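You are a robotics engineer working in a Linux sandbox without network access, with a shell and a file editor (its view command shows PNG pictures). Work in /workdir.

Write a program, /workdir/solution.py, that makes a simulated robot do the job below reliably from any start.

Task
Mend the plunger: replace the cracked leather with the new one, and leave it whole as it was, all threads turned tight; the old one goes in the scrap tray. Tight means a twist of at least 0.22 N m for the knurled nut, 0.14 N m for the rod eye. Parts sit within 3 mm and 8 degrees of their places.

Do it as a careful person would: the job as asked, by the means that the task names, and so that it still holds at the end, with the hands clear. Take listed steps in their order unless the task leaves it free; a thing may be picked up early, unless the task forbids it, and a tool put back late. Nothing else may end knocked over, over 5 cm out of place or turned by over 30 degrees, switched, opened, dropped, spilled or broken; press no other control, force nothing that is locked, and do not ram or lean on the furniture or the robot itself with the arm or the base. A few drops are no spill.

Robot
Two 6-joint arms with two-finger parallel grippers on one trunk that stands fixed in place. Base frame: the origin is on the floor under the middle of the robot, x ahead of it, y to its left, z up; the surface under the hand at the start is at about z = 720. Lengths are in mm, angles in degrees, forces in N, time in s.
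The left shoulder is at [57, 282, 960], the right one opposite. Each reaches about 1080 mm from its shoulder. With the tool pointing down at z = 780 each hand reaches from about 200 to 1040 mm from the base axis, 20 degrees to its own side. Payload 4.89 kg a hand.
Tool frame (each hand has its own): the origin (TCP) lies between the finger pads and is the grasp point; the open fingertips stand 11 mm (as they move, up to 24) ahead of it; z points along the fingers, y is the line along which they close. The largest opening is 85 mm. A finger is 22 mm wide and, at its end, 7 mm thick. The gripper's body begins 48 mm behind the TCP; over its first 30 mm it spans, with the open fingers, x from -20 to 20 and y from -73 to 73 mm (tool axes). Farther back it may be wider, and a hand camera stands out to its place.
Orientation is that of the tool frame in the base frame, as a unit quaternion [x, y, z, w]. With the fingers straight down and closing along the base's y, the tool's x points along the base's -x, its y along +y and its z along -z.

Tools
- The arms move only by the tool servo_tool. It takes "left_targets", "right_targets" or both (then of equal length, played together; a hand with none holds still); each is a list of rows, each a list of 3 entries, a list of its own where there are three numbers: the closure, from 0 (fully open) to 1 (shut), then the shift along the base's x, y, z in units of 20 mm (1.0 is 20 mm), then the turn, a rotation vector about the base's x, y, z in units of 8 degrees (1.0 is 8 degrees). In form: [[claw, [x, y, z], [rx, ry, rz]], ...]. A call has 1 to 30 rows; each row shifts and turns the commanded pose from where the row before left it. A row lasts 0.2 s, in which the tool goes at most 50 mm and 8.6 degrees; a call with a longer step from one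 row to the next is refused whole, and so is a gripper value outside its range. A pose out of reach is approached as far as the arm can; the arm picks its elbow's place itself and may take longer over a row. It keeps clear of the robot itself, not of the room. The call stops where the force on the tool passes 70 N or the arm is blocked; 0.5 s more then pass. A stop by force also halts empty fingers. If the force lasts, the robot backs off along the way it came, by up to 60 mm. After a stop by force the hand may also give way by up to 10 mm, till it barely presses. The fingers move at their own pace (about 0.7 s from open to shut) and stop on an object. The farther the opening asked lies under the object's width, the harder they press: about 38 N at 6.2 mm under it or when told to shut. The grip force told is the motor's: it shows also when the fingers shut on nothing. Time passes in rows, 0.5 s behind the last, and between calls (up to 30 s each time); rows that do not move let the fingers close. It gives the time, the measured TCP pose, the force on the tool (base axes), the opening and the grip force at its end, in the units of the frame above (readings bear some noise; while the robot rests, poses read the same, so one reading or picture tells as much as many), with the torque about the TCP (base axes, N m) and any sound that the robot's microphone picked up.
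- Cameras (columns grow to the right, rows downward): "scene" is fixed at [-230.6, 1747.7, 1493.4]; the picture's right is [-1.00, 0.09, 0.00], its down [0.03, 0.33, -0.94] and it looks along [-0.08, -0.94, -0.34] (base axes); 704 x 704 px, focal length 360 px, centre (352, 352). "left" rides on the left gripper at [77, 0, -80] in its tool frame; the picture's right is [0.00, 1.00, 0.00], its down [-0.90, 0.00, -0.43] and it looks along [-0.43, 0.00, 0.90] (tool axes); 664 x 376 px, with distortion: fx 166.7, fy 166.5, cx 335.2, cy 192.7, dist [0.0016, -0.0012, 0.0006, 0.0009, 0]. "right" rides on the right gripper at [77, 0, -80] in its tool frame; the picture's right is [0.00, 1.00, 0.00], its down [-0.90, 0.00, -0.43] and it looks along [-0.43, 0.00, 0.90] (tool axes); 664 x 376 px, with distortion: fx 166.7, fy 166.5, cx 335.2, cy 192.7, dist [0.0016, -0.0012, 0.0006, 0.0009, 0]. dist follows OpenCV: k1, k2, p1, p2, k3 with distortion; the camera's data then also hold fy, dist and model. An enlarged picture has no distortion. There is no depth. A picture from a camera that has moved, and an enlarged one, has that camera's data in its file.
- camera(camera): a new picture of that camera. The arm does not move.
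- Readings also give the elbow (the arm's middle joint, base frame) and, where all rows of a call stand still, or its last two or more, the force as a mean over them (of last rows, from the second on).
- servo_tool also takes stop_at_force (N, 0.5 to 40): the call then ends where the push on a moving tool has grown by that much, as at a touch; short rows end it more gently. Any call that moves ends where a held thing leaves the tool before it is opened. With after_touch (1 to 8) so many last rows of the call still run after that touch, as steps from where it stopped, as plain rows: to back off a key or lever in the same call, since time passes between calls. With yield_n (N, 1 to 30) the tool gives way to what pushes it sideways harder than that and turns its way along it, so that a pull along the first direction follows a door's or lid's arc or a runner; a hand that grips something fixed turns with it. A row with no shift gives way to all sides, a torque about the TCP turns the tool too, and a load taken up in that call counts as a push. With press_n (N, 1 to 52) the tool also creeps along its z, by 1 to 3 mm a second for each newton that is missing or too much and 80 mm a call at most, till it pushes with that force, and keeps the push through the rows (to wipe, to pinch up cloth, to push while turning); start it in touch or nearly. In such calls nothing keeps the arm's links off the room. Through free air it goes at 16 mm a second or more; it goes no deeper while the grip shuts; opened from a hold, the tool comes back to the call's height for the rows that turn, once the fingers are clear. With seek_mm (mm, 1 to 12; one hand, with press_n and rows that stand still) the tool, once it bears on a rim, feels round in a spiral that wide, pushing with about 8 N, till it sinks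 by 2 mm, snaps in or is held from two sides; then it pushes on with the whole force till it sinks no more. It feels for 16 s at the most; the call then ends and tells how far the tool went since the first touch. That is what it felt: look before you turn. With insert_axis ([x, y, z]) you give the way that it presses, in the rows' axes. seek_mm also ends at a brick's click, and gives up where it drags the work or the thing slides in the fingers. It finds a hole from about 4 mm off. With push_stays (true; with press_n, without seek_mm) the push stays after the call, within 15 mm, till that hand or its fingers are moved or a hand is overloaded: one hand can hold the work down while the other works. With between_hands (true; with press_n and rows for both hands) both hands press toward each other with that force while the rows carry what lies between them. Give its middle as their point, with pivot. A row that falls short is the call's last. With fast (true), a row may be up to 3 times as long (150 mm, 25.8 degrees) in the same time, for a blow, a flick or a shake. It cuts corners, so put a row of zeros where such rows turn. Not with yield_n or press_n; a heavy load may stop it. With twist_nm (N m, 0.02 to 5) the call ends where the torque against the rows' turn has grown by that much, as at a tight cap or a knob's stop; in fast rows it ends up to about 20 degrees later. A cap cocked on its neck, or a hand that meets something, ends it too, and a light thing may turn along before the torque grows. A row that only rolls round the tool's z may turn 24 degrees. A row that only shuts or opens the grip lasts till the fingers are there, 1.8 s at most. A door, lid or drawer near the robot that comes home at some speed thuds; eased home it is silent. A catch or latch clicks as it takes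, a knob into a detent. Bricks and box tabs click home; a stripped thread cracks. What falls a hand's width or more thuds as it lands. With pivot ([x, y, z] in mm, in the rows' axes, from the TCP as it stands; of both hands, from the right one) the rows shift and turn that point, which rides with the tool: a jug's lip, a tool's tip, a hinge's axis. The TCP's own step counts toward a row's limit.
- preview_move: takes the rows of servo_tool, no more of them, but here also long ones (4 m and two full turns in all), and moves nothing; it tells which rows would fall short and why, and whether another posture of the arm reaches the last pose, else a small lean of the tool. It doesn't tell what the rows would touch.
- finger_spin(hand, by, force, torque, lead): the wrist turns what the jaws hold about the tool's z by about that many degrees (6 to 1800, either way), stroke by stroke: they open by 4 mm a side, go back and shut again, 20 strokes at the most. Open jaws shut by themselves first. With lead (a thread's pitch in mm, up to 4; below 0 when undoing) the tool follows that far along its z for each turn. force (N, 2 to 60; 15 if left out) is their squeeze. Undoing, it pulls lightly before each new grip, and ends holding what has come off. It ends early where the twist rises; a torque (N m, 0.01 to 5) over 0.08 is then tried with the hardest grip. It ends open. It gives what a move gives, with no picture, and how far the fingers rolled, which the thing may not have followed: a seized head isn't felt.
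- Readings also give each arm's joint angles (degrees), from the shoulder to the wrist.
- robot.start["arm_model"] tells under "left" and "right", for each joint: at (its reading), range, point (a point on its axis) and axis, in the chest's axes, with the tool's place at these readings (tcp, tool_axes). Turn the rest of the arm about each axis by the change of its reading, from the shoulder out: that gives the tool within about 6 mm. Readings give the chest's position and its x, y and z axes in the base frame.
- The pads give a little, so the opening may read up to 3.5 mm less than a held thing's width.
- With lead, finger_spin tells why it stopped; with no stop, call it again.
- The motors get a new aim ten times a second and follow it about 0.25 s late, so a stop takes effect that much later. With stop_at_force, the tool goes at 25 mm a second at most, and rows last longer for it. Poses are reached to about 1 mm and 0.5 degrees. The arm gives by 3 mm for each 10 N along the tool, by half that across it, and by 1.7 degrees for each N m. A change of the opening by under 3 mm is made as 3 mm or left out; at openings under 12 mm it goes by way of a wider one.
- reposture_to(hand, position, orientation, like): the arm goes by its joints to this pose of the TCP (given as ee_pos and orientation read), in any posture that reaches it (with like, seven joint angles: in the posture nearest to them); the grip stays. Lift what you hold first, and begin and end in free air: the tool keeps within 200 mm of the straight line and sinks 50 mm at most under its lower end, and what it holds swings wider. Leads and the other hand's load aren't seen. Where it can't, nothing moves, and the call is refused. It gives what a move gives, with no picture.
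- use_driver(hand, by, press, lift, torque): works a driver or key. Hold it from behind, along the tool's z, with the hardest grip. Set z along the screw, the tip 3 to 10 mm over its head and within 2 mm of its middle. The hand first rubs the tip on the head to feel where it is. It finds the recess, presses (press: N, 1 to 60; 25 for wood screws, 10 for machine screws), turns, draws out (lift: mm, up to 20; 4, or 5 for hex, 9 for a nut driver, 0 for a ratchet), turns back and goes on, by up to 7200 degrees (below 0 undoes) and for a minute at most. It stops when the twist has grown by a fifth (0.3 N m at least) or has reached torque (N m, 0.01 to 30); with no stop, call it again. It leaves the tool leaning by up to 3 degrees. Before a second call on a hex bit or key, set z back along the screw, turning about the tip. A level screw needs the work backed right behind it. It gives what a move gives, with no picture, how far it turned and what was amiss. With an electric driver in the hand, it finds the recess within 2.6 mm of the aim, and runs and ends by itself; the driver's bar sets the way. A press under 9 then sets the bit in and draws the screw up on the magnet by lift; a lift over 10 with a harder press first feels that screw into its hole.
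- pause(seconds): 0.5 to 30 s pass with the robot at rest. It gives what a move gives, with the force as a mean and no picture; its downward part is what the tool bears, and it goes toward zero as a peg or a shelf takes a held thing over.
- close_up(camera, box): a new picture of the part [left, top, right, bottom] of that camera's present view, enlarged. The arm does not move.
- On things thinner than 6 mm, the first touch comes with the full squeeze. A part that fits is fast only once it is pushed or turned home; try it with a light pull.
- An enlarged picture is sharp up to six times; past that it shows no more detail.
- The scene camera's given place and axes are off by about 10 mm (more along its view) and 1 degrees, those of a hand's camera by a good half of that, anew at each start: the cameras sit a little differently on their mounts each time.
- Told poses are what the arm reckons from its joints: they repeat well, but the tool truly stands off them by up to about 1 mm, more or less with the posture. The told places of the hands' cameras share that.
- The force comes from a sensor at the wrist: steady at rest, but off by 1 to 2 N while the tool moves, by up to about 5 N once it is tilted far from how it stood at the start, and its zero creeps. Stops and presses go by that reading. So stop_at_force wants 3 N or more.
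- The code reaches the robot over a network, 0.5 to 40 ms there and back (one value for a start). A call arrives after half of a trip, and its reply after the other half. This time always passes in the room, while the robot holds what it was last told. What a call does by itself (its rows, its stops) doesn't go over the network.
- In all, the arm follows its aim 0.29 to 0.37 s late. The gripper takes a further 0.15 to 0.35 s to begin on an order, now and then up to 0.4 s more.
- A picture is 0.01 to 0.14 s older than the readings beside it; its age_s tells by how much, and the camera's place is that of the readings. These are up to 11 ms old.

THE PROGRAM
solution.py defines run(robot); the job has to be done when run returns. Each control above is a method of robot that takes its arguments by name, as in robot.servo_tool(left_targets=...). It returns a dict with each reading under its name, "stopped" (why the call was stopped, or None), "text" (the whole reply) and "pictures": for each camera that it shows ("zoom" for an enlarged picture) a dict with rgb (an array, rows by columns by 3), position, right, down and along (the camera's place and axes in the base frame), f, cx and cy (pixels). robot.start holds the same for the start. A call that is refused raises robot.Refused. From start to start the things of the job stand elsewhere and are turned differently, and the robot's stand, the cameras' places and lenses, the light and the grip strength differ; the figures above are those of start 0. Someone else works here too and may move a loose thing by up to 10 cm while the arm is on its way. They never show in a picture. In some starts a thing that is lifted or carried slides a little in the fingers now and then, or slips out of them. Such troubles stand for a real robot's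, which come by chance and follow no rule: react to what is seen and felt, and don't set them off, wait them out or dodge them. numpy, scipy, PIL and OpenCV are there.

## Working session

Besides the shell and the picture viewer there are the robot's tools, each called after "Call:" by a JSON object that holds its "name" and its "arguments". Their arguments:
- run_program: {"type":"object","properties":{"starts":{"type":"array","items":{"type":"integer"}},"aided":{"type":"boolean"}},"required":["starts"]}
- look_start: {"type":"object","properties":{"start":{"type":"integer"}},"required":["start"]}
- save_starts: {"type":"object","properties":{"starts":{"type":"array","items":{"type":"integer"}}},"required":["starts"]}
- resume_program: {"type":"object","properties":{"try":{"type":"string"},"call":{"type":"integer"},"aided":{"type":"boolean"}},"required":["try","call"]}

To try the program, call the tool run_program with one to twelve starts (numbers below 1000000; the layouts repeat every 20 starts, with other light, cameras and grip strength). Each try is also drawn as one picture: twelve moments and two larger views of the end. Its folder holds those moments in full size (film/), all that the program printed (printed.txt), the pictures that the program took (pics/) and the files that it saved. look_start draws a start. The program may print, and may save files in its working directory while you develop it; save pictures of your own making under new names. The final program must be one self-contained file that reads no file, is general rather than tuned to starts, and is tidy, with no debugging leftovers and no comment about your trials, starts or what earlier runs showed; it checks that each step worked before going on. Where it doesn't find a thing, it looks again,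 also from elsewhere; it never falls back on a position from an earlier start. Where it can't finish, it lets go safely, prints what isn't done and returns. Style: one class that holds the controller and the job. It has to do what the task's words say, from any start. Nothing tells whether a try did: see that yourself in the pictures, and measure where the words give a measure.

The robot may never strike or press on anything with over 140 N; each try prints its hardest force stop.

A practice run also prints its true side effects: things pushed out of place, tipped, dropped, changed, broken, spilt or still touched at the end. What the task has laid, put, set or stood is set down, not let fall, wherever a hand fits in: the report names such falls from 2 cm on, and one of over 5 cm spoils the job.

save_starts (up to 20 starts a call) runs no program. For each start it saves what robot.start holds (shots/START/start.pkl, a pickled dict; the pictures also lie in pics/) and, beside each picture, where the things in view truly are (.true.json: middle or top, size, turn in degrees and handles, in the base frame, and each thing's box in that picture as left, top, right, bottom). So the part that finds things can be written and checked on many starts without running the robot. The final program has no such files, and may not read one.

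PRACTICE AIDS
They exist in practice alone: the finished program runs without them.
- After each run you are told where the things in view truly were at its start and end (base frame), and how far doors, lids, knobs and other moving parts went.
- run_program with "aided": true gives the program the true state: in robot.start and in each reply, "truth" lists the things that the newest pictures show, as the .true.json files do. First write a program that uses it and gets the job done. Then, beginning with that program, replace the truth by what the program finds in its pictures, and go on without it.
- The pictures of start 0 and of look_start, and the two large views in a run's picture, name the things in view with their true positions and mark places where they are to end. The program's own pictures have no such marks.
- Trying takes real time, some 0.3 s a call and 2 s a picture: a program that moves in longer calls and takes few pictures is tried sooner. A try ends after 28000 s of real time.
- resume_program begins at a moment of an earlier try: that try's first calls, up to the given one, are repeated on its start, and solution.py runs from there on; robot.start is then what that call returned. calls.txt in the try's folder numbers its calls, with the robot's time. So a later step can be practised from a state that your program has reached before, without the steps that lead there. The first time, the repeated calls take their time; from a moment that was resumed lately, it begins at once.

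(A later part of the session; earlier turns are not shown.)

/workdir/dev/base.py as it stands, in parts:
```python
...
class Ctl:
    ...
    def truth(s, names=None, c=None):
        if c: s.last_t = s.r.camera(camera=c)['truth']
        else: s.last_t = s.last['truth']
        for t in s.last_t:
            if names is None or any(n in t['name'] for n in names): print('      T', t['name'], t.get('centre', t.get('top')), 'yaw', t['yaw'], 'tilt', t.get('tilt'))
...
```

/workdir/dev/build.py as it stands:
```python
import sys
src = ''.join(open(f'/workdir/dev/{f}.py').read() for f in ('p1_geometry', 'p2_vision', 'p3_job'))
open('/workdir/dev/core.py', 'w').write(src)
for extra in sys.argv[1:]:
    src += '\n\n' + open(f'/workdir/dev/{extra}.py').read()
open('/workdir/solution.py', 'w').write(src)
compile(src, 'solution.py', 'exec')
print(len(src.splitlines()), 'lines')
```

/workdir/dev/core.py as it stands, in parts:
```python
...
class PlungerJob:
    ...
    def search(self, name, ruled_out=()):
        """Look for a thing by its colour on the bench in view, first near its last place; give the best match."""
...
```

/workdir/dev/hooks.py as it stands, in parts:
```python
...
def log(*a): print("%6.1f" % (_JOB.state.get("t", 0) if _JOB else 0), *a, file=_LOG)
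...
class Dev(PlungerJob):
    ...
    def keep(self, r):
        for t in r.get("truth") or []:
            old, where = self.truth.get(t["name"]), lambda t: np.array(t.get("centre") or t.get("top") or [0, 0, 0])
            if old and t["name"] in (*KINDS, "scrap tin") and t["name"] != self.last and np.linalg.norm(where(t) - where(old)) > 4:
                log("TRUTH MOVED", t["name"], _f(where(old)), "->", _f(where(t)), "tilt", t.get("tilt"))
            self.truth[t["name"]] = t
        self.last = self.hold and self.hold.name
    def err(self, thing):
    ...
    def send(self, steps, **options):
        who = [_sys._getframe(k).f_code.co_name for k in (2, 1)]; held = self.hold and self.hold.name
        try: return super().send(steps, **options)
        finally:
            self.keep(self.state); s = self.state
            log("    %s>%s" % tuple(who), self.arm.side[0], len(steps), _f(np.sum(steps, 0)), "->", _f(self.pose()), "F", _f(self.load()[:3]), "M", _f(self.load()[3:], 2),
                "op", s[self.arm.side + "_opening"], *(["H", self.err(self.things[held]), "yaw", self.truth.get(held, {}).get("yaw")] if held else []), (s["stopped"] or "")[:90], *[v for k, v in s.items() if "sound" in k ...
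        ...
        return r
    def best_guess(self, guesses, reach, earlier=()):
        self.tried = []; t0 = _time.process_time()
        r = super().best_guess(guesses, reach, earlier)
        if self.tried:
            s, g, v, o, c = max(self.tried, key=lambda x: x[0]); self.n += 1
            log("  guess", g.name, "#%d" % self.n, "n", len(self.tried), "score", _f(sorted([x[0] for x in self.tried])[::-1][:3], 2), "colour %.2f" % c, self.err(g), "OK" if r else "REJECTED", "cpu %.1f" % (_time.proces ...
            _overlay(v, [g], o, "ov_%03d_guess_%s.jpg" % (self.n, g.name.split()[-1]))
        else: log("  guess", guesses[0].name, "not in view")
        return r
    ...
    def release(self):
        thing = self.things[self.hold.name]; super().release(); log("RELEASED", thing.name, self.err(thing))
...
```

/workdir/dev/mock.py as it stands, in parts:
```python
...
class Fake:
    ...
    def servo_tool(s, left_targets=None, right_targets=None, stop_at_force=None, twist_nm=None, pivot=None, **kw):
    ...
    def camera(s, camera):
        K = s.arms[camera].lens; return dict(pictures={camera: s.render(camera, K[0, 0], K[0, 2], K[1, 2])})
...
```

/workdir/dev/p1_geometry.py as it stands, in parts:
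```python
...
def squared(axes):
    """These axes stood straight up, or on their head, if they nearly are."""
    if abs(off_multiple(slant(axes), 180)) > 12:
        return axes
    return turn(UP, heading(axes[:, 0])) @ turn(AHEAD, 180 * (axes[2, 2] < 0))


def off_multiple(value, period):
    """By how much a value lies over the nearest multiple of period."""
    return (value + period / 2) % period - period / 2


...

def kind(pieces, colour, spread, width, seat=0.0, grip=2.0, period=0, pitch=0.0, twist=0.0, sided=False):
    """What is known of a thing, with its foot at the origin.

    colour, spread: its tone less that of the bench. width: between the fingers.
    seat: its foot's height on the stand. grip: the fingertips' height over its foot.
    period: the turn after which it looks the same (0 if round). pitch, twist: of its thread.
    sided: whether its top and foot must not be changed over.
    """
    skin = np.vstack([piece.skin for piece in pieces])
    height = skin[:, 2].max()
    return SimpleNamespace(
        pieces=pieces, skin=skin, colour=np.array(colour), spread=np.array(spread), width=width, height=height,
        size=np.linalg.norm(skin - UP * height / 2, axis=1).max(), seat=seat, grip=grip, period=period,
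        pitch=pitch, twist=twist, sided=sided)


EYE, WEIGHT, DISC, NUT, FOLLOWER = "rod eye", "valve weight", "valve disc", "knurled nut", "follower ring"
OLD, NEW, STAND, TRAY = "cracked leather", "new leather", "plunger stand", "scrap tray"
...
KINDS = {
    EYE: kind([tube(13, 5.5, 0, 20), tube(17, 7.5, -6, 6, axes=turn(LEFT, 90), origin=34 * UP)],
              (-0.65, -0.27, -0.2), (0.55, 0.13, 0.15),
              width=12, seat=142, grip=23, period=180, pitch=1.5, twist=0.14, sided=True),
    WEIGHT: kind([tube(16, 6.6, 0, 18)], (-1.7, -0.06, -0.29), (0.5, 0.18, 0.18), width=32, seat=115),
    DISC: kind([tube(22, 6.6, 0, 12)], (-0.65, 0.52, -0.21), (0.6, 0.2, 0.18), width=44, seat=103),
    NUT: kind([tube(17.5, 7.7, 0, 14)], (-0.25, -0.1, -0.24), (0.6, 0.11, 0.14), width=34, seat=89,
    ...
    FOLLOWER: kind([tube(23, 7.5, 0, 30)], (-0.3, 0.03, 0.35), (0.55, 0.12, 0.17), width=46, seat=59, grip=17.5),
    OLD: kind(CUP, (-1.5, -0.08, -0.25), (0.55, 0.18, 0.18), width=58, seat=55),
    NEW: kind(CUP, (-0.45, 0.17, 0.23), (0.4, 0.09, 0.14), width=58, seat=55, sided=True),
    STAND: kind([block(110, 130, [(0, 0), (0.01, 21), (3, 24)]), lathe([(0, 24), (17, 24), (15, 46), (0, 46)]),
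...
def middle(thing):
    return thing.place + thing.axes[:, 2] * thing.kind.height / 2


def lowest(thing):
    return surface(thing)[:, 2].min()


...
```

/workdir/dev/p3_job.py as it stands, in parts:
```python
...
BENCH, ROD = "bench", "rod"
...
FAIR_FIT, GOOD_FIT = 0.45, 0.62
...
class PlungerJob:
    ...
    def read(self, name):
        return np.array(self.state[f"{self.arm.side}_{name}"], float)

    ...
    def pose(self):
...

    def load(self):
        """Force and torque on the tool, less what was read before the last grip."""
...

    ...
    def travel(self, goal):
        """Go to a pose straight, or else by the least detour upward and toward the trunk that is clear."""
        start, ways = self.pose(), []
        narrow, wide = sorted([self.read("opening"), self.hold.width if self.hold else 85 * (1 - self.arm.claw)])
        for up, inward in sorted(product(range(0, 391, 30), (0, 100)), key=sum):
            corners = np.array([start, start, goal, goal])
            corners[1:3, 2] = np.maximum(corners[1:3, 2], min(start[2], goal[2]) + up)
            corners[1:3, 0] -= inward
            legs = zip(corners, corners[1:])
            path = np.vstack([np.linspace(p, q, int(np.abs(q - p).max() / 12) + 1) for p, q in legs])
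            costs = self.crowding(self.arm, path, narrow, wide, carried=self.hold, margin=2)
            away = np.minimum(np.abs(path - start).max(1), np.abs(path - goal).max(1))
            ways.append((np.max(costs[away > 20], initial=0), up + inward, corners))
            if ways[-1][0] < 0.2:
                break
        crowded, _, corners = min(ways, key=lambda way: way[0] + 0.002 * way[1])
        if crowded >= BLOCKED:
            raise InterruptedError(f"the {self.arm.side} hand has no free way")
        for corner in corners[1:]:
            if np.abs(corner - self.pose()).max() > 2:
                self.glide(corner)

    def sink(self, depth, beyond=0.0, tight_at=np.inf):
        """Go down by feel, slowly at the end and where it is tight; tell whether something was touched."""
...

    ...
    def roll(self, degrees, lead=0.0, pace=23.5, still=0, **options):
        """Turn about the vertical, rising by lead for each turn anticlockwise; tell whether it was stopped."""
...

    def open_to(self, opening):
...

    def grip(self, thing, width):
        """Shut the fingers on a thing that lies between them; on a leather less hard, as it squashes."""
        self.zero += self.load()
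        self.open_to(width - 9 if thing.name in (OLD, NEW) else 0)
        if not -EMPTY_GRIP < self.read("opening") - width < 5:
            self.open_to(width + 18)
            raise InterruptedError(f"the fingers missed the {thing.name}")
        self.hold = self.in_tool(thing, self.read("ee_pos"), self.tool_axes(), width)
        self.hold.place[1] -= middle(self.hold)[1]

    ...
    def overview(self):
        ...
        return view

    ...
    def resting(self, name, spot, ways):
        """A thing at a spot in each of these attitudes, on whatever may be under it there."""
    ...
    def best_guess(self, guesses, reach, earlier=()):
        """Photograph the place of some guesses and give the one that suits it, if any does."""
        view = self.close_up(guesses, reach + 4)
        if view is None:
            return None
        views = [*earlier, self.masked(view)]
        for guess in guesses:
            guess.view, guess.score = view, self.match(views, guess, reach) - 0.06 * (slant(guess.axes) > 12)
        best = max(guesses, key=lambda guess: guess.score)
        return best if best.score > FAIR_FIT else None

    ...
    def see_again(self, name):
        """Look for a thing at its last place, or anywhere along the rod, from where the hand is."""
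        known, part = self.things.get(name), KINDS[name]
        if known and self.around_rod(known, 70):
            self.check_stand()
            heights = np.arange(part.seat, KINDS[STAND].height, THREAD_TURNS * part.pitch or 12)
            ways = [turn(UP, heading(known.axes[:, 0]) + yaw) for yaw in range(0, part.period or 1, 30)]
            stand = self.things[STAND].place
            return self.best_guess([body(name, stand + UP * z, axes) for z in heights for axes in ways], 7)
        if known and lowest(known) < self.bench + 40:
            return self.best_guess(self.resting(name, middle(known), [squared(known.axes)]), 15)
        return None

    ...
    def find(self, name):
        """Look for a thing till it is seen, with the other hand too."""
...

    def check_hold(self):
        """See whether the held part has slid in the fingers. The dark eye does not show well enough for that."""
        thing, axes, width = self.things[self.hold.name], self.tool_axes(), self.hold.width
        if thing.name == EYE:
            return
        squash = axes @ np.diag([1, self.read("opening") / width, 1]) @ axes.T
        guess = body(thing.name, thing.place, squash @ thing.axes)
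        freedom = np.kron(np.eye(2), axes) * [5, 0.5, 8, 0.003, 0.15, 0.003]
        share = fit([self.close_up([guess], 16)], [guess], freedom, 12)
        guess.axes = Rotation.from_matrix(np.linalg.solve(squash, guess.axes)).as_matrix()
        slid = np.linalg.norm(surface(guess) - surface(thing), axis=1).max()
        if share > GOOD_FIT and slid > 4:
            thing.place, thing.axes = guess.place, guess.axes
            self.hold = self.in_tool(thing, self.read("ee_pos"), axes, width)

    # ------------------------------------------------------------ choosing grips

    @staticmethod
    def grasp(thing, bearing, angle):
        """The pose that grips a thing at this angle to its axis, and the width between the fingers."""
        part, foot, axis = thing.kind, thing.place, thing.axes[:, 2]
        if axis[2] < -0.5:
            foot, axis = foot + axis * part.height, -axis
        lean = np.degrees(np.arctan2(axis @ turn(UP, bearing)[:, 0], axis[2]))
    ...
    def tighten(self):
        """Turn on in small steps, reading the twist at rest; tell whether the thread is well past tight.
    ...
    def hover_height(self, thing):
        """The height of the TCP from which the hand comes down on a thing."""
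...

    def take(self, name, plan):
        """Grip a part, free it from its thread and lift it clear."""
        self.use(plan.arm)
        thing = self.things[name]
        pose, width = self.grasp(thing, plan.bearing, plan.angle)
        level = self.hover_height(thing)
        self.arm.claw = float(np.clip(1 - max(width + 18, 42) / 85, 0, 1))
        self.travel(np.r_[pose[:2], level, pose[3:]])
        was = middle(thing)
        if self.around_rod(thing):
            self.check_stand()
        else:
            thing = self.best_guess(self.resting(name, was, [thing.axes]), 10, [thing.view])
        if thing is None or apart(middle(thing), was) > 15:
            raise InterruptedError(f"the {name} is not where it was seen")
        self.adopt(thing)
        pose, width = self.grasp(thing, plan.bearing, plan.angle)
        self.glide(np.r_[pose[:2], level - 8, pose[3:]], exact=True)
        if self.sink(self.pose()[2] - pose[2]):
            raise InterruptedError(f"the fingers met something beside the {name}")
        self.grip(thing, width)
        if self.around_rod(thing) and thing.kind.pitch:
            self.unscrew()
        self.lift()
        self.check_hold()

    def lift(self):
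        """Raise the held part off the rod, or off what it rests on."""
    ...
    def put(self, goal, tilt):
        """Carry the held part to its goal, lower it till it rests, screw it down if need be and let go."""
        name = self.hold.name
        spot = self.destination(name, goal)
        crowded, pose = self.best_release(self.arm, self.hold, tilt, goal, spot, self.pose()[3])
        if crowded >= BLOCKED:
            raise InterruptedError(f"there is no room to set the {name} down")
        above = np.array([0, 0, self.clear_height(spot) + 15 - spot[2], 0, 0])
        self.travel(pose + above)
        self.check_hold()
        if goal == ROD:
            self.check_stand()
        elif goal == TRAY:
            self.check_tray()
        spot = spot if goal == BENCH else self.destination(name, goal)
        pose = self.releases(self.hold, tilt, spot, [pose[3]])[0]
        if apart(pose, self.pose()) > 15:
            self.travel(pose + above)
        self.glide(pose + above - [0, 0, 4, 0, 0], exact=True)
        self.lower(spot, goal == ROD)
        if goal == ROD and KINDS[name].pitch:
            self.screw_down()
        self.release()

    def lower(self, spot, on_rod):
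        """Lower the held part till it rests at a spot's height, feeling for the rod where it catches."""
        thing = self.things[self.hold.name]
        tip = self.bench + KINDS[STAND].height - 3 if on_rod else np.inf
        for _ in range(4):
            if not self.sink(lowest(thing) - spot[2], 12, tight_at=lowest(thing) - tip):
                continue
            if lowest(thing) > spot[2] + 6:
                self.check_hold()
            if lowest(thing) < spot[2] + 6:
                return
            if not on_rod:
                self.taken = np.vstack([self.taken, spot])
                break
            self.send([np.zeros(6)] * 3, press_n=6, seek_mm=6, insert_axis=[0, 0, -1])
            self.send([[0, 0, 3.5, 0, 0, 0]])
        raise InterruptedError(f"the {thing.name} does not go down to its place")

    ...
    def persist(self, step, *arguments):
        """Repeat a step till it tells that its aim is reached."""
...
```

```bash
cd /workdir; cat > dev/t12.py <<'E'
import glob,re,collections,numpy as np,sys
D=collections.defaultdict(list)
for f in sorted(glob.glob('runs/%s*/log.txt'%sys.argv[1])):
    for l in open(f):
        m=re.search(r'guess (.*) #\d+ n (\d+) score \[([\d.]+).*colour ([\d.]+) (err \[([^]]*)\]|at).* (OK|REJECTED)',l)
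        if m:
            e=np.linalg.norm(eval('['+m[6]+']')) if m[6] else 0
            D[m[1]].append((float(m[3]),e,int(m[2]),f[5:-8],float(m[4])))
for k,v in D.items():
    s=np.array([x[0] for x in v if x[1]<5 and x[0]>.3])
    print(k,len(v),'right:',np.percentile(s,[0,5,25,50,100]).round(2),'wrong>0.42:',[(x[0],round(x[1]),x[3]) for x in v if x[1]>=5 and x[0]>.42])
E
python3 dev/t12.py 014; python3 dev/t12.py 013
```

```text
plunger stand 202 right: [0.32 0.63 0.69 0.72 0.8 ] wrong>0.42: [(0.63, 12, '014_start11'), (0.43, 338, '014_start12')]
scrap tray 28 right: [0.33 0.59 0.65 0.66 0.81] wrong>0.42: [(0.48, 9, '014_start14'), (0.53, 16, '014_start14'), (0.47, 18, '014_start14')]
new leather 48 right: [0.58 0.59 0.69 0.72 0.8 ] wrong>0.42: [(0.46, 39, '014_start11'), (0.56, 359, '014_start14'), (0.54, 63, '014_start14')]
rod eye 37 right: [0.71 0.74 0.78 0.8  0.84] wrong>0.42: []
valve weight 37 right: [0.64 0.66 0.81 0.84 0.9 ] wrong>0.42: []
valve disc 37 right: [0.6  0.69 0.8  0.86 0.91] wrong>0.42: []
knurled nut 39 right: [0.64 0.73 0.81 0.82 0.87] wrong>0.42: []
follower ring 42 right: [0.62 0.65 0.7  0.73 0.83] wrong>0.42: []
cracked leather 23 right: [0.52 0.72 0.74 0.77 0.81] wrong>0.42: []
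plunger stand 98 right: [0.35 0.6  0.67 0.7  0.79] wrong>0.42: []
scrap tray 14 right: [0.58 0.61 0.65 0.7  0.75] wrong>0.42: [(0.51, 16, '013_start3'), (0.5, 15, '013_start3'), (0.59, 8, '013_start3')]
new leather 22 right: [0.53 0.55 0.7  0.72 0.78] wrong>0.42: [(0.48, 339, '013_start3')]
rod eye 17 right: [0.67 0.73 0.77 0.79 0.83] wrong>0.42: []
valve weight 18 right: [0.6  0.69 0.79 0.86 0.91] wrong>0.42: []
valve disc 17 right: [0.59 0.6  0.82 0.87 0.94] wrong>0.42: []
knurled nut 40 right: [0.7  0.7  0.8  0.82 0.86] wrong>0.42: [(0.46, 236, '013_start3'), (0.83, 500, '013_start3'), (0.56, 244, '013_start7')]
follower ring 20 right: [0.63 0.7  0.74 0.78 0.83] wrong>0.42: []
cracked leather 11 right: [0.69 0.71 0.74 0.77 0.79] wrong>0.42: []
```

```bash
cd /workdir; python3 - <<'E'
import re
p='dev/p3_job.py'; s=open(p).read()
def rep(a,b,n=1):
    global s
    assert s.count(a)==n,(a,s.count(a)); s=s.replace(a,b)
# check_hold out
i=s.index("    def check_hold(self):"); j=s.index("    # ------------------------------------------------------------ choosing grips")
s=s[:i]+s[j:]
rep("        self.lift()\n        self.check_hold()\n","        self.lift()\n")
rep("        self.travel(pose + above)\n        self.check_hold()\n","        self.travel(pose + above)\n")
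rep('''            if lowest(thing) > spot[2] + 6:
                self.check_hold()
            if lowest(thing) < spot[2] + 6:
                return
''','''            if lowest(thing) < spot[2] + 12:
                return
''')
rep('''            self.send([np.zeros(6)] * 3, press_n=6, seek_mm=6, insert_axis=[0, 0, -1])
            self.send([[0, 0, 3.5, 0, 0, 0]])
''','''            self.send([np.zeros(6)] * 3, press_n=6, seek_mm=4 if lowest(thing) > tip - 3 else 2.5, insert_axis=[0, 0, -1])
            self.send([[0, 0, 4.5, 0, 0, 0]])
        else:
            self.arm.rod = None
''')
rep("""        for up, inward in sorted(product(range(0, 391, 30), (0, 100)), key=sum):""","""        for up, inward in sorted(product(range(0, 391, 30), (0, 100)), key=lambda way: way[0] + 2.5 * way[1]):""")
rep("initial=0), up + inward, corners))","initial=0), up + 2.5 * inward, corners))")
rep('''            return self.best_guess(self.resting(name, middle(known), [squared(known.axes)]), 15)
''','''            return self.best_guess(self.resting(name, middle(known), [squared(known.axes)]), 15, least=GOOD_FIT)
''')
rep("def best_guess(self, guesses, reach, earlier=()):","def best_guess(self, guesses, reach, earlier=(), least=FAIR_FIT):")
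rep("return best if best.score > FAIR_FIT else None","return best if best.score > least else None")
rep('''        """Shut the fingers on a thing that lies between them; on a leather less hard, as it squashes."""''','''        """Shut the fingers on a thing that lies between them; on a soft one less hard, as it squashes."""''')
rep("self.open_to(width - 9 if thing.name in (OLD, NEW) else 0)","self.open_to(width - thing.kind.squeeze)")
open(p,'w').write(s)
p='dev/p1_geometry.py'; s=open(p).read()
rep("def kind(pieces, colour, spread, width, seat=0.0, grip=2.0, period=0, pitch=0.0, twist=0.0, sided=False):","def kind(pieces, colour, spread, width, seat=0.0, grip=2.0, squeeze=85, period=0, pitch=0.0, twist=0.0, sided=False):")
rep("    period: the turn after","    squeeze: how far under its width the fingers are sent.\n    period: the turn after")
rep("seat=seat, grip=grip, period=period,\n        pitch=pitch,","seat=seat, grip=grip, squeeze=squeeze,\n        period=period, pitch=pitch,")
rep("width=44, seat=103)","width=44, seat=103, squeeze=3)")
rep("width=58, seat=55)","width=58, seat=55, squeeze=9)")
rep("width=58, seat=55, sided=True)","width=58, seat=55, squeeze=9, sided=True)")
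open(p,'w').write(s)
p='dev/hooks.py'; s=open(p).read()
rep("def best_guess(self, guesses, reach, earlier=()):","def best_guess(self, guesses, reach, earlier=(), least=FAIR_FIT):")
rep("r = super().best_guess(guesses, reach, earlier)","r = super().best_guess(guesses, reach, earlier, least)")
rep('''            self.truth[t["name"]] = t
''','''            if old and t["name"] in (NUT, EYE, OLD, NEW) and t["name"] != self.last and t["name"] != (self.hold and self.hold.name) and abs(off_multiple(t.get("yaw", 0) - old.get("yaw", 0), 360)) > 1.5:
                log("TRUTH TURNED", t["name"], old.get("yaw"), "->", t.get("yaw"))
            self.truth[t["name"]] = t
''')
open(p,'w').write(s)
E
cat > dev/exp1.py <<'E'
def run(robot):
    j = Dev(robot); j.keep(robot.start)
    j.persist(j.survey)
    for n in (EYE, WEIGHT, DISC): j.persist(j.bring, n, BENCH)
    yaw = lambda: j.truth[NUT]["yaw"]
    def grab(b):
        j.find(NUT); t = j.things[NUT]; pose, w = j.grasp(t, b, 0); j.arm.claw = 1 - 52 / 85
        j.travel(np.r_[pose[:2], j.hover_height(t), pose[3:]]); j.overview(); j.sink(j.pose()[2] - pose[2]); j.grip(t, w)
    def undo(n, step):
        out = []
        for k in range(n):
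            j.roll(step, 2.0, still=2); out.append("%.0f:%.2f:%.0f" % (j.pose()[3], j.load()[5], yaw()))
        print("undo", *out)
    print("nut", j.truth[NUT]); grab(0); print("gripped", yaw()); undo(30, 2)
    j.roll(30, 2.0)
    snug = j.roll(-120, 2.0, pace=3, twist_nm=0.1); print("snug", snug, yaw(), "tight", j.tighten(), yaw(), j.load()[5])
    j.release(); print("released", yaw()); j.overview()
    for k in range(2):
        j.keep(robot.pause(seconds=20)); print("paused", yaw())
    KINDS[DISC].squeeze = 85
    j.persist(j.bring, DISC, ROD); j.overview(); print("disc on", yaw())
    KINDS[DISC].squeeze = 3
    j.persist(j.bring, DISC, BENCH); j.overview(); print("disc off", yaw())
    j.persist(j.bring, DISC, ROD); j.overview(); print("disc on", yaw())
    j.persist(j.bring, DISC, BENCH); j.overview(); print("disc off", yaw())
    grab(0); print("gripped", yaw()); undo(20, 2)
    j.release()
E
python3 dev/build.py hooks exp1
```

```text
1412 lines
```

Call:
{"name": "run_program", "arguments": {"starts": [6], "aided": true}}

```text
start 6: the program ran to its end; ended at 531 s after 295 calls; force stops 0; side effects: none; picture: runs/015_start6/film.png
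truly, at the start (base frame, mm): new leather middle [707.0, -197.0, 740.0], turned -103.0 degrees; follower ring middle [650.0, 30.0, 794.0], turned -90.0 degrees; valve disc middle [650.0, 30.0, 829.0], turned -90.0 degrees; valve weight middle [650.0, 30.0, 844.0], turned -90.0 degrees; knurled nut middle [650.0, 30.0, 816.0], turned -90.0 degrees; rod eye middle [650.0, 30.0, 887.0], turned -90.0 degrees; cracked leather middle [650.0, 30.0, 785.0], turned -90.0 degrees; scrap tin top [677.0, 347.0, 724.0], turned -87.0 degrees; leather board middle [707.0, -197.0, 725.0], turned -103.0 degrees; plunger stand middle [650.0, 30.0, 797.0], turned -90.0 degrees; scrap tray middle [677.0, 347.0, 732.0], turned -87.0 degrees
truly, at the end (base frame, mm): new leather middle [707.0, -197.0, 740.0], turned -103.0 degrees; follower ring middle [650.0, 30.0, 794.0], turned -91.0 degrees; valve disc middle [511.0, 131.0, 726.0], turned -90.0 degrees; valve weight middle [510.0, -71.0, 729.0], turned -89.0 degrees; knurled nut middle [650.0, 30.0, 816.0], turned -101.0 degrees; rod eye middle [511.0, 30.0, 745.0], turned -180.0 degrees; cracked leather middle [650.0, 30.0, 785.0], turned -90.0 degrees; scrap tin top [677.0, 347.0, 724.0], turned -87.0 degrees; plunger stand middle [650.0, 30.0, 797.0], turned -90.0 degrees; leather board middle [707.0, -197.0, 725.0], turned -103.0 degrees; scrap tray middle [677.0, 347.0, 732.0], turned -87.0 degrees; pump leaflet middle [899.0, -273.0, 853.0], turned -91.0 degrees
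nut {'name': 'knurled nut', 'centre': [650.0, 30.0, 816.0], 'size': [34.0, 34.0, 14.0], 'yaw': -90.0, 'tilt': 0, 'foot_top_z': [809.0, 823.0]}
gripped -90.0
undo 2:-0.08:-88 4:-0.07:-86 6:-0.06:-84 8:-0.03:-82 10:-0.03:-80 12:-0.03:-78 14:-0.02:-76 16:-0.03:-74 18:-0.02:-72 20:-0.04:-70 22:-0.03:-68 24:-0.03:-66 26:-0.01:-64 28:-0.02:-62 30:-0.02:-60 32:-0.01:-58 34:0.00:-56 36:-0.04:-54 38:-0.05:-52 40:0.00:-50 42:-0.04:-48 44:-0.03:-46 46:-0.03:-44 48:-0.03:-42 50:-0.02:-40 52:-0.04:-38 54:-0.04:-36 56:-0.04:-34 58:-0.03:-32 60:-0.03:-30
snug True -94.0 tight True -103.0 0.12000000000000001
released -103.0
paused -103.0
paused -103.0
disc on -104.0
disc off -104.0
disc on -104.0
disc off -104.0
gripped -104.0
undo 1:-0.42:-104 3:-0.58:-104 5:-0.53:-103 7:-0.46:-103 9:-0.44:-103 11:-0.35:-103 13:-0.26:-103 15:-0.30:-103 17:-0.34:-103 19:-0.21:-102 21:-0.24:-102 24:-0.23:-102 26:-0.17:-102 28:-0.14:-102 30:-0.01:-102 32:-0.25:-102 33:-0.40:-102 35:-0.44:-102 37:-0.48:-102 39:-0.40:-101
```

```bash
cd /workdir; awk '$2>655 && $2<700' runs/014_start6/calls.txt | tr '\n' ';'; echo; grep -c "put>lower" runs/015_start6/log.txt; grep -A3 "grip>open_to" runs/015_start6/log.txt | grep -B1 -A1 "disc" | grep "open_to" | cut -c1-200; grep TURNED runs/015_start6/log.txt; n=$(grep -n "RELEASED valve weight" runs/014_start6/log.txt | tail -1 | cut -d: -f1); sed -n "$((n-6)),\$p" runs/014_start6/log.txt | grep -v tighten | cut -c1-170 | awk 'NR<22'
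```

```text
361 657.6 s servo_tool;362 659.1 s servo_tool;363 659.1 s close_up;364 659.2 s close_up;365 660.3 s servo_tool;366 662.7 s servo_tool;367 662.8 s close_up;368 684.5 s servo_tool;369 685.5 s servo_tool;370 686.7 s servo_tool;371 688.0 s servo_tool;372 691.7 s servo_tool;373 693.3 s servo_tool;374 693.4 s close_up;375 693.5 s close_up;376 693.8 s close_up;377 693.9 s camera;378 697.9 s servo_tool;379 698.0 s close_up;380 699.0 s servo_tool;
2
 189.0     grip>open_to r 1 [0.0, 0.0, 0.0, 0.0, 0.0, 0.0] -> [649.5, 29.3, 845.9, -0.2, 0.0] F [0.2, -0.2, 0.2] M [0.02, 0.03, 0.0] op 43.9 
 361.4     grip>open_to r 1 [0.0, 0.0, 0.0, 0.0, 0.0, 0.0] -> [509.0, 128.3, 744.2, -59.7, 0.1] F [0.3, -0.2, -0.3] M [0.03, 0.04, 0.0] op 40.5 
 404.6     grip>open_to r 1 [0.0, 0.0, 0.0, 0.0, 0.0, 0.0] -> [650.3, 30.2, 846.2, 74.7, 0.2] F [0.1, 0.2, -0.3] M [-0.0, -0.03, -0.01] op 42.5 
 433.4     grip>open_to r 1 [0.0, 0.0, 0.0, 0.0, 0.0, 0.0] -> [510.0, 130.3, 743.8, 74.7, -0.2] F [-0.2, -0.1, -0.2] M [0.02, -0.04, -0.01] op 42.2 stopped in row 1 (right hand): the held thing left t
 468.2     grip>open_to r 1 [0.0, 0.0, 0.0, 0.0, 0.0, 0.0] -> [650.0, 30.0, 846.7, 75.5, 0.0] F [-0.1, 0.0, 0.2] M [0.0, -0.02, 0.01] op 42.5 
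  59.2 TRUTH TURNED rod eye -165.0 -> -140.0
  70.5 TRUTH TURNED rod eye -165.0 -> -141.0
  82.0 TRUTH TURNED rod eye -165.0 -> -141.0
  93.7 TRUTH TURNED rod eye -165.0 -> -141.0
 105.3 TRUTH TURNED rod eye -165.0 -> -141.0
 119.9 TRUTH TURNED rod eye -165.0 -> -141.0
 712.3   fit check_hold valve weight 0.88 moved [-0.8, -0.5, 1.1] err [-1.9, -0.3, 0.7] slant 0.9/1 
 712.3   guess plunger stand #87 n 1 score [0.79] colour 0.93 err [-1.4, -0.6, 0.0] slant 0.0/0 OK cpu 0.1
 713.5     put>glide r 1 [-0.2, -0.9, -3.5, -0.2, 0.3, 0.1] -> [649.4, 28.6, 920.4, -0.2, 0.3] F [0.0, 0.0, -1.1] M [0.0, 0.01, 0.0] op 32.0 H err [-0.8, -0.3, -0.5] slan
 718.6     lower>sink r 28 [0.0, 0.0, -72.4, 0.0, 0.0, 0.0] -> [649.7, 29.2, 859.9, -0.1, 0.3] F [-0.4, 0.0, 0.1] M [0.01, -0.08, 0.0] op 32.0 H err [-0.5, 0.3, 0.0] slan
 719.9     release>open_to r 1 [0.0, 0.0, 0.0, 0.0, 0.0, 0.0] -> [649.7, 29.2, 859.9, -0.1, 0.3] F [-0.2, 0.0, -0.4] M [0.01, -0.03, -0.01] op 46.2 
 723.0     release>rise r 12 [0.0, 0.0, 59.1, 0.0, 0.0, 0.0] -> [649.5, 29.1, 918.7, -0.1, 0.3] F [0.0, -0.4, -0.4] M [0.06, 0.0, -0.03] op 46.2 
 723.0 RELEASED valve weight err [-0.5, 0.3, 0.0] slant 0.5/0
 724.5     travel>glide r 3 [-84.8, 1.3, 18.1, -0.3, -23.3, 0.1] -> [565.3, 29.8, 936.8, -0.2, -23.0] F [0.5, 0.3, -0.7] M [-0.01, 0.06, -0.02] op 85.3 
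 724.5   guess plunger stand #88 n 1 score [0.72] colour 0.99 err [-0.6, -0.8, 0.0] slant 0.0/0 OK cpu 0.1
 724.5   guess valve weight #89 n 4 score [0.84, 0.41, 0.41] colour 0.89 err [-0.4, -0.3, 0.2] slant 0.0/0 OK cpu 0.2
 724.5   guess rod eye #90 n 1 score [0.77] colour 0.95 err [-0.1, -0.7, 0.5] slant 0.0/0 OK cpu 0.1
 724.5 PLAN rod eye rod ('right', [0.05, -0.06, 0.0, 0.0]) cpu 0.2
 727.3     travel>glide r 3 [-56.4, -1.5, -120.8, -0.1, 23.0, 0.2] -> [508.2, 28.8, 815.6, 0.1, 0.1] F [0.0, -0.5, 0.1] M [0.08, 0.02, 0.0] op 42.5 
 727.3   guess rod eye #91 n 1 score [0.79] colour 0.91 err [-0.4, -0.7, 0.5] slant 0.0/0 OK cpu 0.1
 728.4     take>glide r 1 [0.4, -0.5, -7.6, 0.2, -0.1, -0.2] -> [508.5, 28.0, 807.9, 0.1, 0.0] F [0.2, -0.4, -0.1] M [0.07, 0.04, -0.01] op 42.5 
 731.4     take>sink r 11 [0.0, 0.0, -40.9, 0.0, 0.0, 0.0] -> [509.1, 27.8, 767.1, 0.1, 0.0] F [0.2, -0.3, 0.0] M [0.05, 0.01, 0.0] op 42.5 
 733.4     grip>open_to r 1 [0.0, 0.0, 0.0, 0.0, 0.0, 0.0] -> [509.1, 27.8, 767.1, 0.1, 0.0] F [0.1, 0.2, -0.1] M [-0.05, -0.01, 0.0] op 11.9 
 734.7 TRUTH MOVED rod eye [509.0, 28.0, 746.0] -> [509.0, 28.0, 757.0] tilt 0
 734.7     lift>rise r 3 [0.0, 0.0, 12.0, 0.0, 0.0, 0.0] -> [508.7, 27.8, 778.5, 0.1, 0.0] F [-0.3, 0.2, -2.4] M [-0.02, -0.04, 0.0] op 11.9 H err [-0.8, -0.3, -0.1] slan
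 736.5     travel>glide r 4 [0.0, 0.0, 90.0, 0.2, 0.0, -0.0] -> [508.5, 28.0, 868.8, 0.1, 0.1] F [-0.3, 0.3, -2.1] M [-0.05, -0.02, 0.0] op 11.9 H err [-1.1, 0.2, 0.2] sl
 739.6     travel>glide r 12 [141.2, 1.7, 77.3, -0.4, -0.1, 89.7] -> [650.5, 29.2, 945.5, 89.5, -0.1] F [0.1, -0.1, -1.7] M [-0.0, 0.03, -0.01] op 11.9 H err [-0.4, -0.3,
```

```bash
cd /workdir; awk '$1>425 && $1<462' runs/015_start6/log.txt | cut -c1-300; cat > solution.py <<'E'
def run(robot):
    def show(tag, r):
        T = {t["name"]: t for t in r.get("truth") or []}
        print(tag, r["t"] if "t" in r else "", [(n[-6:], T[n].get("centre"), T[n].get("yaw")) for n in ("knurled nut", "valve disc", "follower ring", "new leather", "plunger stand") if n in T], r.get("right_ee_pos"), r.get("right_orientation"), r.get("right_ft_force"), r.get("right_moment"), r.get("stopped"))
    show("begin", robot.start); show("cam", robot.camera(camera="right"))
    z = [1.0, [0, 0, 0], [0, 0, 0]]
    r = robot.servo_tool(right_targets=[z] * 3, press_n=6, seek_mm=6, insert_axis=[0, 0, -1]); show("seek", r); print(r["text"][:600])
    show("up", robot.servo_tool(right_targets=[[1.0, [0, 0, 3.5 / 20], [0, 0, 0]]]))
    show("open", robot.servo_tool(right_targets=[[0.3, [0, 0, 0], [0, 0, 0]]]))
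    show("pause", robot.pause(seconds=30)); show("cam", robot.camera(camera="right"))
E
```

```text
 427.1     take>glide r 1 [0.3, -0.4, -8.2, 0.3, 0.2, -0.1] -> [509.6, 130.1, 798.8, 74.7, -0.0] F [-0.5, -0.1, -0.3] M [0.01, -0.08, 0.0] op 62.6 
 428.0     glide>glide r 1 [0.2, 0.2, -0.8, -0.1, -0.4, -0.1] -> [509.6, 130.2, 797.6, 74.7, -0.2] F [-0.1, 0.2, -0.3] M [-0.02, -0.02, 0.0] op 62.6 
 431.3     take>sink r 13 [0.0, 0.0, -54.2, 0.0, 0.0, 0.0] -> [510.2, 130.3, 743.8, 74.7, -0.2] F [-0.2, 0.2, -0.3] M [-0.03, -0.02, 0.01] op 62.6 
 433.4     grip>open_to r 1 [0.0, 0.0, 0.0, 0.0, 0.0, 0.0] -> [510.0, 130.3, 743.8, 74.7, -0.2] F [-0.2, -0.1, -0.2] M [0.02, -0.04, -0.01] op 42.2 stopped in row 1 (right hand): the held thing left the tool; the commanded pose is now the
 434.7 TRUTH MOVED valve disc [510.0, 131.0, 726.0] -> [510.0, 131.0, 738.0] tilt 0
 434.7     lift>rise r 3 [0.0, 0.0, 12.0, 0.0, 0.0, 0.0] -> [509.9, 130.2, 756.0, 74.7, -0.2] F [-0.1, -0.1, -0.5] M [0.01, -0.03, -0.05] op 42.2 H err [-0.1, -0.8, 0.2] slant 0.0/0 yaw -90.0 
 436.8     travel>glide r 5 [0.0, 0.0, 120.0, -0.0, -0.1, -0.0] -> [509.8, 130.6, 875.8, 74.7, -0.2] F [0.1, -0.3, -0.3] M [0.03, 0.01, -0.03] op 42.2 H err [-0.2, -0.5, -0.0] slant 0.1/0 yaw -90.0 
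 438.9     travel>glide r 7 [139.8, -101.4, 47.0, 0.1, -0.0, 0.3] -> [649.8, 28.4, 922.9, 74.7, -0.2] F [-0.2, 0.0, -0.7] M [-0.03, -0.05, -0.04] op 42.2 H err [-0.3, -0.6, -0.9] slant 0.2/0 yaw -90.0 
 438.9   guess plunger stand #42 n 1 score [0.67] colour 0.82 err [0.0, -1.3, 0.0] slant 0.0/0 OK cpu 0.2
 440.1     put>glide r 1 [-0.2, 0.8, -4.1, -0.1, -0.3, 0.3] -> [649.4, 29.4, 918.7, 75.2, -0.4] F [0.3, 0.0, 0.0] M [-0.01, 0.02, -0.02] op 42.2 H err [-0.5, -0.6, -0.1] slant 0.6/0 yaw -90.0 
 445.9     lower>sink r 32 [0.0, 0.0, -83.7, 0.0, 0.0, 0.0] -> [649.3, 29.5, 846.3, 75.2, -0.4] F [0.3, 0.2, 0.9] M [-0.03, 0.0, -0.01] op 42.5 H err [-0.6, -0.5, -0.5] slant 0.4/0 yaw -90.0 stopped in row 27 (right hand): the force on the tool changed by as much as was asked; the
 447.2     release>open_to r 1 [0.0, 0.0, 0.0, 0.0, 0.0, 0.0] -> [649.3, 29.5, 846.3, 75.2, -0.4] F [0.0, 0.1, 0.3] M [-0.02, -0.02, -0.01] op 58.5 
 451.0     release>rise r 15 [0.0, 0.0, 72.7, 0.0, 0.0, 0.0] -> [649.2, 29.6, 918.2, 75.2, -0.4] F [-0.3, 0.0, -0.3] M [0.0, -0.05, -0.01] op 58.5 
 451.0 RELEASED valve disc err [-0.6, -0.5, -0.5] slant 0.4/0
 453.8     travel>glide r 10 [-84.6, 0.8, 18.6, 12.9, -16.4, -75.2] -> [565.4, 30.6, 937.6, -0.0, -23.2] F [0.7, 0.7, -0.2] M [-0.07, 0.08, -0.06] op 85.3 
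 453.8   guess plunger stand #43 n 1 score [0.7] colour 1.00 err [-0.6, -0.6, 0.0] slant 0.0/0 OK cpu 0.1
 453.8   guess valve disc #44 n 5 score [0.88, 0.87, 0.0] colour 0.88 err [-0.5, -0.5, 0.3] slant 0.0/0 OK cpu 0.3
 453.8   guess plunger stand #45 n 1 score [0.71] colour 1.00 err [-0.4, -0.6, 0.0] slant 0.0/0 OK cpu 0.1
 453.8   guess valve disc #46 n 5 score [0.88, 0.87, 0.23] colour 0.91 err [-0.5, -0.5, 0.4] slant 0.0/0 OK cpu 0.3
 453.8 PLAN valve disc bench ('right', [0.17, 75.13, 0.0, 0.0]) cpu 2.4
 460.2     travel>glide r 10 [84.2, -1.4, -18.6, -13.0, 17.1, 75.1] -> [648.9, 29.8, 918.1, 74.9, 0.4] F [-0.2, -0.1, -0.1] M [0.02, -0.06, -0.02] op 62.6 
 460.2   guess plunger stand #47 n 1 score [0.72] colour 0.84 err [-0.4, -1.0, 0.0] slant 0.0/0 OK cpu 0.1
 461.3     take>glide r 1 [0.7, -0.6, -7.1, 0.4, -0.3, 0.2] -> [648.9, 28.5, 911.0, 75.4, -0.3] F [0.0, -0.3, 0.5] M [0.04, -0.02, -0.02] op 62.6 
```

Call:
{"name": "resume_program", "arguments": {"try": "014_start6", "call": 367, "aided": true}}

```text
start 6: the program ran to its end; ended at 718 s after 6 calls; force stops 0; side effects: none; picture: runs/016_start6/film.png
truly, at the start (base frame, mm): new leather middle [707.0, -197.0, 740.0], turned -103.0 degrees; follower ring middle [650.0, 30.0, 794.0], turned -90.0 degrees; valve disc middle [650.0, 30.0, 829.0], turned -90.0 degrees; valve weight middle [650.0, 30.0, 844.0], turned -90.0 degrees; knurled nut middle [650.0, 30.0, 816.0], turned -90.0 degrees; rod eye middle [650.0, 30.0, 887.0], turned -90.0 degrees; cracked leather middle [650.0, 30.0, 785.0], turned -90.0 degrees; scrap tin top [677.0, 347.0, 724.0], turned -87.0 degrees; leather board middle [707.0, -197.0, 725.0], turned -103.0 degrees; plunger stand middle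 [650.0, 30.0, 797.0], turned -90.0 degrees; scrap tray middle [677.0, 347.0, 732.0], turned -87.0 degrees
truly, at the end (base frame, mm): new leather middle [650.0, 29.0, 785.0], turned -105.0 degrees; follower ring middle [651.0, 29.0, 794.0], turned -118.0 degrees; valve disc middle [649.0, 29.0, 829.0], turned -89.0 degrees; valve weight middle [510.0, -71.0, 729.0], turned -89.0 degrees; knurled nut middle [650.0, 30.0, 816.0], turned 37.0 degrees; rod eye middle [509.0, 29.0, 745.0], turned 180.0 degrees; cracked leather middle [676.0, 346.0, 734.0], turned -74.0 degrees; scrap tin top [677.0, 347.0, 724.0], turned -87.0 degrees; plunger stand middle [650.0, 30.0, 797.0], turned -90.0 degrees; leather board middle [707.0, -197.0, 725.0], turned -103.0 degrees; scrap tray middle [677.0, 347.0, 732.0], turned -87.0 degrees; pump leaflet middle [899.0, -273.0, 853.0], turned -91.0 degrees
truly, parts that move: cream market box left lid wing turns from 90 (shut) to 0 (open) degrees: 0 at the start, 0 to 0 on the way, 0 at the end; cream market box lid turns from 90 (shut) to 0 (open) degrees: 0 at the start, 0 to 0 on the way, 0 at the end; cream market box lid flap turns from 90 (shut) to 0 (open) degrees: 0 at the start, 0 to 0 on the way, 0 at the end
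29.0, 794.0], -118.0), ('eather', [650.0, 29.0, 785.0], -105.0), (' stand', [650.0, 30.0, 797.0], -90.0)] [650.1, 29.2, 895.1] [0.002, 1.0, -0.002, 0.001] [-0.6, 1.1, 0.3] [0.01, -0.09, 0.02] None
cam  [('ed nut', [650.0, 30.0, 816.0], 42.0), ('e disc', [650.0, 29.0, 877.0], -90.0), ('r ring', [651.0, 29.0, 794.0], -118.0), ('eather', [650.0, 29.0, 785.0], -105.0), (' stand', [650.0, 30.0, 797.0], -90.0)] None None None None None
seek 684.6 [('ed nut', [650.0, 30.0, 816.0], 37.0), ('e disc', [649.0, 29.0, 829.0], -89.0), ('r ring', [651.0, 29.0, 794.0], -118.0), ('eather', [650.0, 29.0, 785.0], -105.0), (' stand', [650.0, 30.0, 797.0], -90.0)] [648.9, 29.3, 846.2] [-0.008, 1.0, 0.003, 0.002] [4.7, 12.3, 5.2] [0.02, -0.02, -0.01] None
t: 684.6
left_ee_pos: [429.9, 330.4, 1149.7]
left_orientation: [-0.001, 1.0, -0.001, -0.001]
left_ft_force: [-0.7, 0.3, 0.1]
left_mean force: [-0.57, 0.23, 0.12]
left_moment: [-0.02, -0.11, 0.01]
left_opening: 85.3
left_finger_force: 0.2
left_joint angles: [-7.0, -18.5, 0.0, 104.2, 85.7, 89.9, -7.0]
left_elbow: [-73.0, 396.9, 1363.1]
right_ee_pos: [648.9, 29.3, 846.2]
right_orientation: [-0.008, 1.0, 0.003, 0.002]
right_ft_force: [4.7, 12.3, 5.2]
right_mean force: [-0.43, 0.59, 4.32]
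right_moment: [0.02, -0.02, -0.01]
right_opening: 43.9
right_finger_force: 27.5
right_joint angles: [26.9, 41.8
up 685.5 [('ed nut', [650.0, 30.0, 816.0], 37.0), ('e disc', [649.0, 29.0, 829.0], -89.0), ('r ring', [651.0, 29.0, 794.0], -118.0), ('eather', [650.0, 29.0, 785.0], -105.0), (' stand', [650.0, 30.0, 797.0], -90.0)] [649.0, 29.2, 846.3] [-0.009, 1.0, 0.002, 0.0] [6.7, 13.2, -2.8] [0.13, -0.11, 0.04] None
open 687.7 [('ed nut', [650.0, 30.0, 816.0], 37.0), ('e disc', [649.0, 29.0, 829.0], -89.0), ('r ring', [651.0, 29.0, 794.0], -118.0), ('eather', [650.0, 29.0, 785.0], -105.0), (' stand', [650.0, 30.0, 797.0], -90.0)] [649.0, 29.3, 846.4] [-0.008, 1.0, 0.002, 0.0] [-0.1, 0.0, 0.3] [0.0, -0.03, 0.02] None
pause 718.2 [('ed nut', [650.0, 30.0, 816.0], 37.0), ('e disc', [649.0, 29.0, 829.0], -89.0), ('r ring', [651.0, 29.0, 794.0], -118.0), ('eather', [650.0, 29.0, 785.0], -105.0), (' stand', [650.0, 30.0, 797.0], -90.0)] [649.0, 29.3, 846.3] [-0.008, 1.0, 0.002, 0.0] [0.0, 0.0, 0.2] [0.0, -0.01, 0.03] None
cam  [('ed nut', [650.0, 30.0, 816.0], 37.0), ('e disc', [649.0, 29.0, 829.0], -89.0), ('r ring', [651.0, 29.0, 794.0], -118.0), ('eather', [650.0, 29.0, 785.0], -105.0), (' stand', [650.0, 30.0, 797.0], -90.0)] None None None None None
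```

```bash
cd /workdir; cat > dev/t13.py <<'E'
import glob,re,sys,numpy as np
for f in sorted(sum([glob.glob('runs/%s*/log.txt'%a) for a in sys.argv[1:]],[])):
    L=[l for l in open(f)]; name=None; prev=None
    for i,l in enumerate(L):
        if 'PLAN' in l: name=' '.join(l.split()[2:4])
        m=re.search(r'^ *([\d.]+) +(\w+>\w+) . (\d+) (\[.*?\]) -> (\[.*?\]) F (\[.*?\]) M (\[.*?\]) op ([\d.]+)',l)
        if not m: continue
        cur=(float(m[1]),m[2],eval(m[4]),np.array(eval(m[5])),eval(m[6]),eval(m[7]),m[8])
        if m[2]=='put>lower' and m[3]=='3':
            print(f[5:-8],name,'z',prev[3][2],'F',prev[4],'M',prev[5][:2],'-> shift',(cur[3]-prev[3])[:3].round(1),'dt %.0f'%(cur[0]-prev[0]),'F',cur[4])
        prev=cur
E
python3 dev/t13.py 011 013 014 015
```

```text
013_start0 new leather z 843.8 F [-0.7, 2.0, -0.7] M [0.06, -0.18] -> shift [  0.1   1.4 -45.4] dt 7 F [-0.8, 0.2, -0.4]
013_start0 valve disc z 891.0 F [0.1, -0.2, 0.0] M [0.05, -0.03] -> shift [ -0.4   0.1 -45.3] dt 9 F [0.6, 0.5, 0.1]
013_start18 new leather z 828.0 F [0.7, 0.3, 0.9] M [-0.06, 0.06] -> shift [ -0.1  -0.1 -30.4] dt 5 F [0.1, -0.1, 0.8]
013_start3 new leather z 843.1 F [0.0, 0.5, -0.9] M [-0.04, -0.02] -> shift [  0.2  -0.1 -44.5] dt 6 F [0.4, -0.1, 0.7]
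013_start7 new leather z 842.9 F [-0.3, 0.5, -0.3] M [0.07, -0.05] -> shift [ -0.2   0.3 -44.4] dt 8 F [0.1, -0.2, 0.4]
014_start12 new leather z 842.1 F [0.6, 0.1, 0.1] M [-0.05, 0.03] -> shift [ -0.1   0.  -44.5] dt 7 F [0.5, 0.3, 0.2]
014_start12 follower ring z 844.8 F [-0.6, -0.4, -2.3] M [-0.05, 0.03] -> shift [ -3.2   2.5 -25.9] dt 17 F [-3.8, 2.8, 0.4]
014_start13 new leather z 828.9 F [-0.7, -0.6, -1.1] M [0.09, -0.15] -> shift [ -0.7  -0.1 -30. ] dt 7 F [0.3, 0.8, -0.6]
014_start14 new leather z 830.1 F [0.6, 0.8, 0.6] M [-0.08, 0.01] -> shift [ -0.3  -0.2 -30.6] dt 6 F [0.6, -0.3, 1.2]
014_start14 valve disc z 893.9 F [-1.0, 0.5, -1.3] M [0.07, -0.14] -> shift [  0.    1.4 -47.7] dt 25 F [3.3, -0.1, 5.6]
014_start14 valve weight z 884.9 F [0.3, 0.6, -1.4] M [-0.07, 0.02] -> shift [ -0.5   1.5 -26.4] dt 13 F [1.1, -0.2, 0.5]
014_start5 new leather z 830.8 F [-0.3, 0.2, -0.1] M [0.06, -0.11] -> shift [  0.3   0.1 -30.7] dt 5 F [0.0, 0.8, 0.5]
014_start6 new leather z 843.6 F [-0.6, 0.4, -0.5] M [0.06, -0.1] -> shift [ -0.7   0.7 -44.9] dt 8 F [0.7, -0.3, 1.2]
014_start6 valve disc z 895.1 F [-0.3, 1.2, 0.3] M [0.02, -0.05] -> shift [ -1.1   1.1 -48.8] dt 22 F [-0.5, 2.1, 6.0]
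014_start9 new leather z 843.2 F [0.5, 0.1, -0.5] M [-0.02, 0.0] -> shift [ -0.4   0.  -43.9] dt 7 F [0.2, -0.3, -0.7]
014_start9 follower ring z 859.9 F [-0.3, -0.1, -2.4] M [0.02, -0.03] -> shift [ -1.5  -0.9 -39.2] dt 8 F [0.6, 1.1, -2.4]
015_start6 valve disc z 894.6 F [0.7, 1.3, -1.3] M [-0.05, -0.03] -> shift [  1.3   1.3 -48.2] dt 9 F [-1.3, -1.1, 0.9]
```

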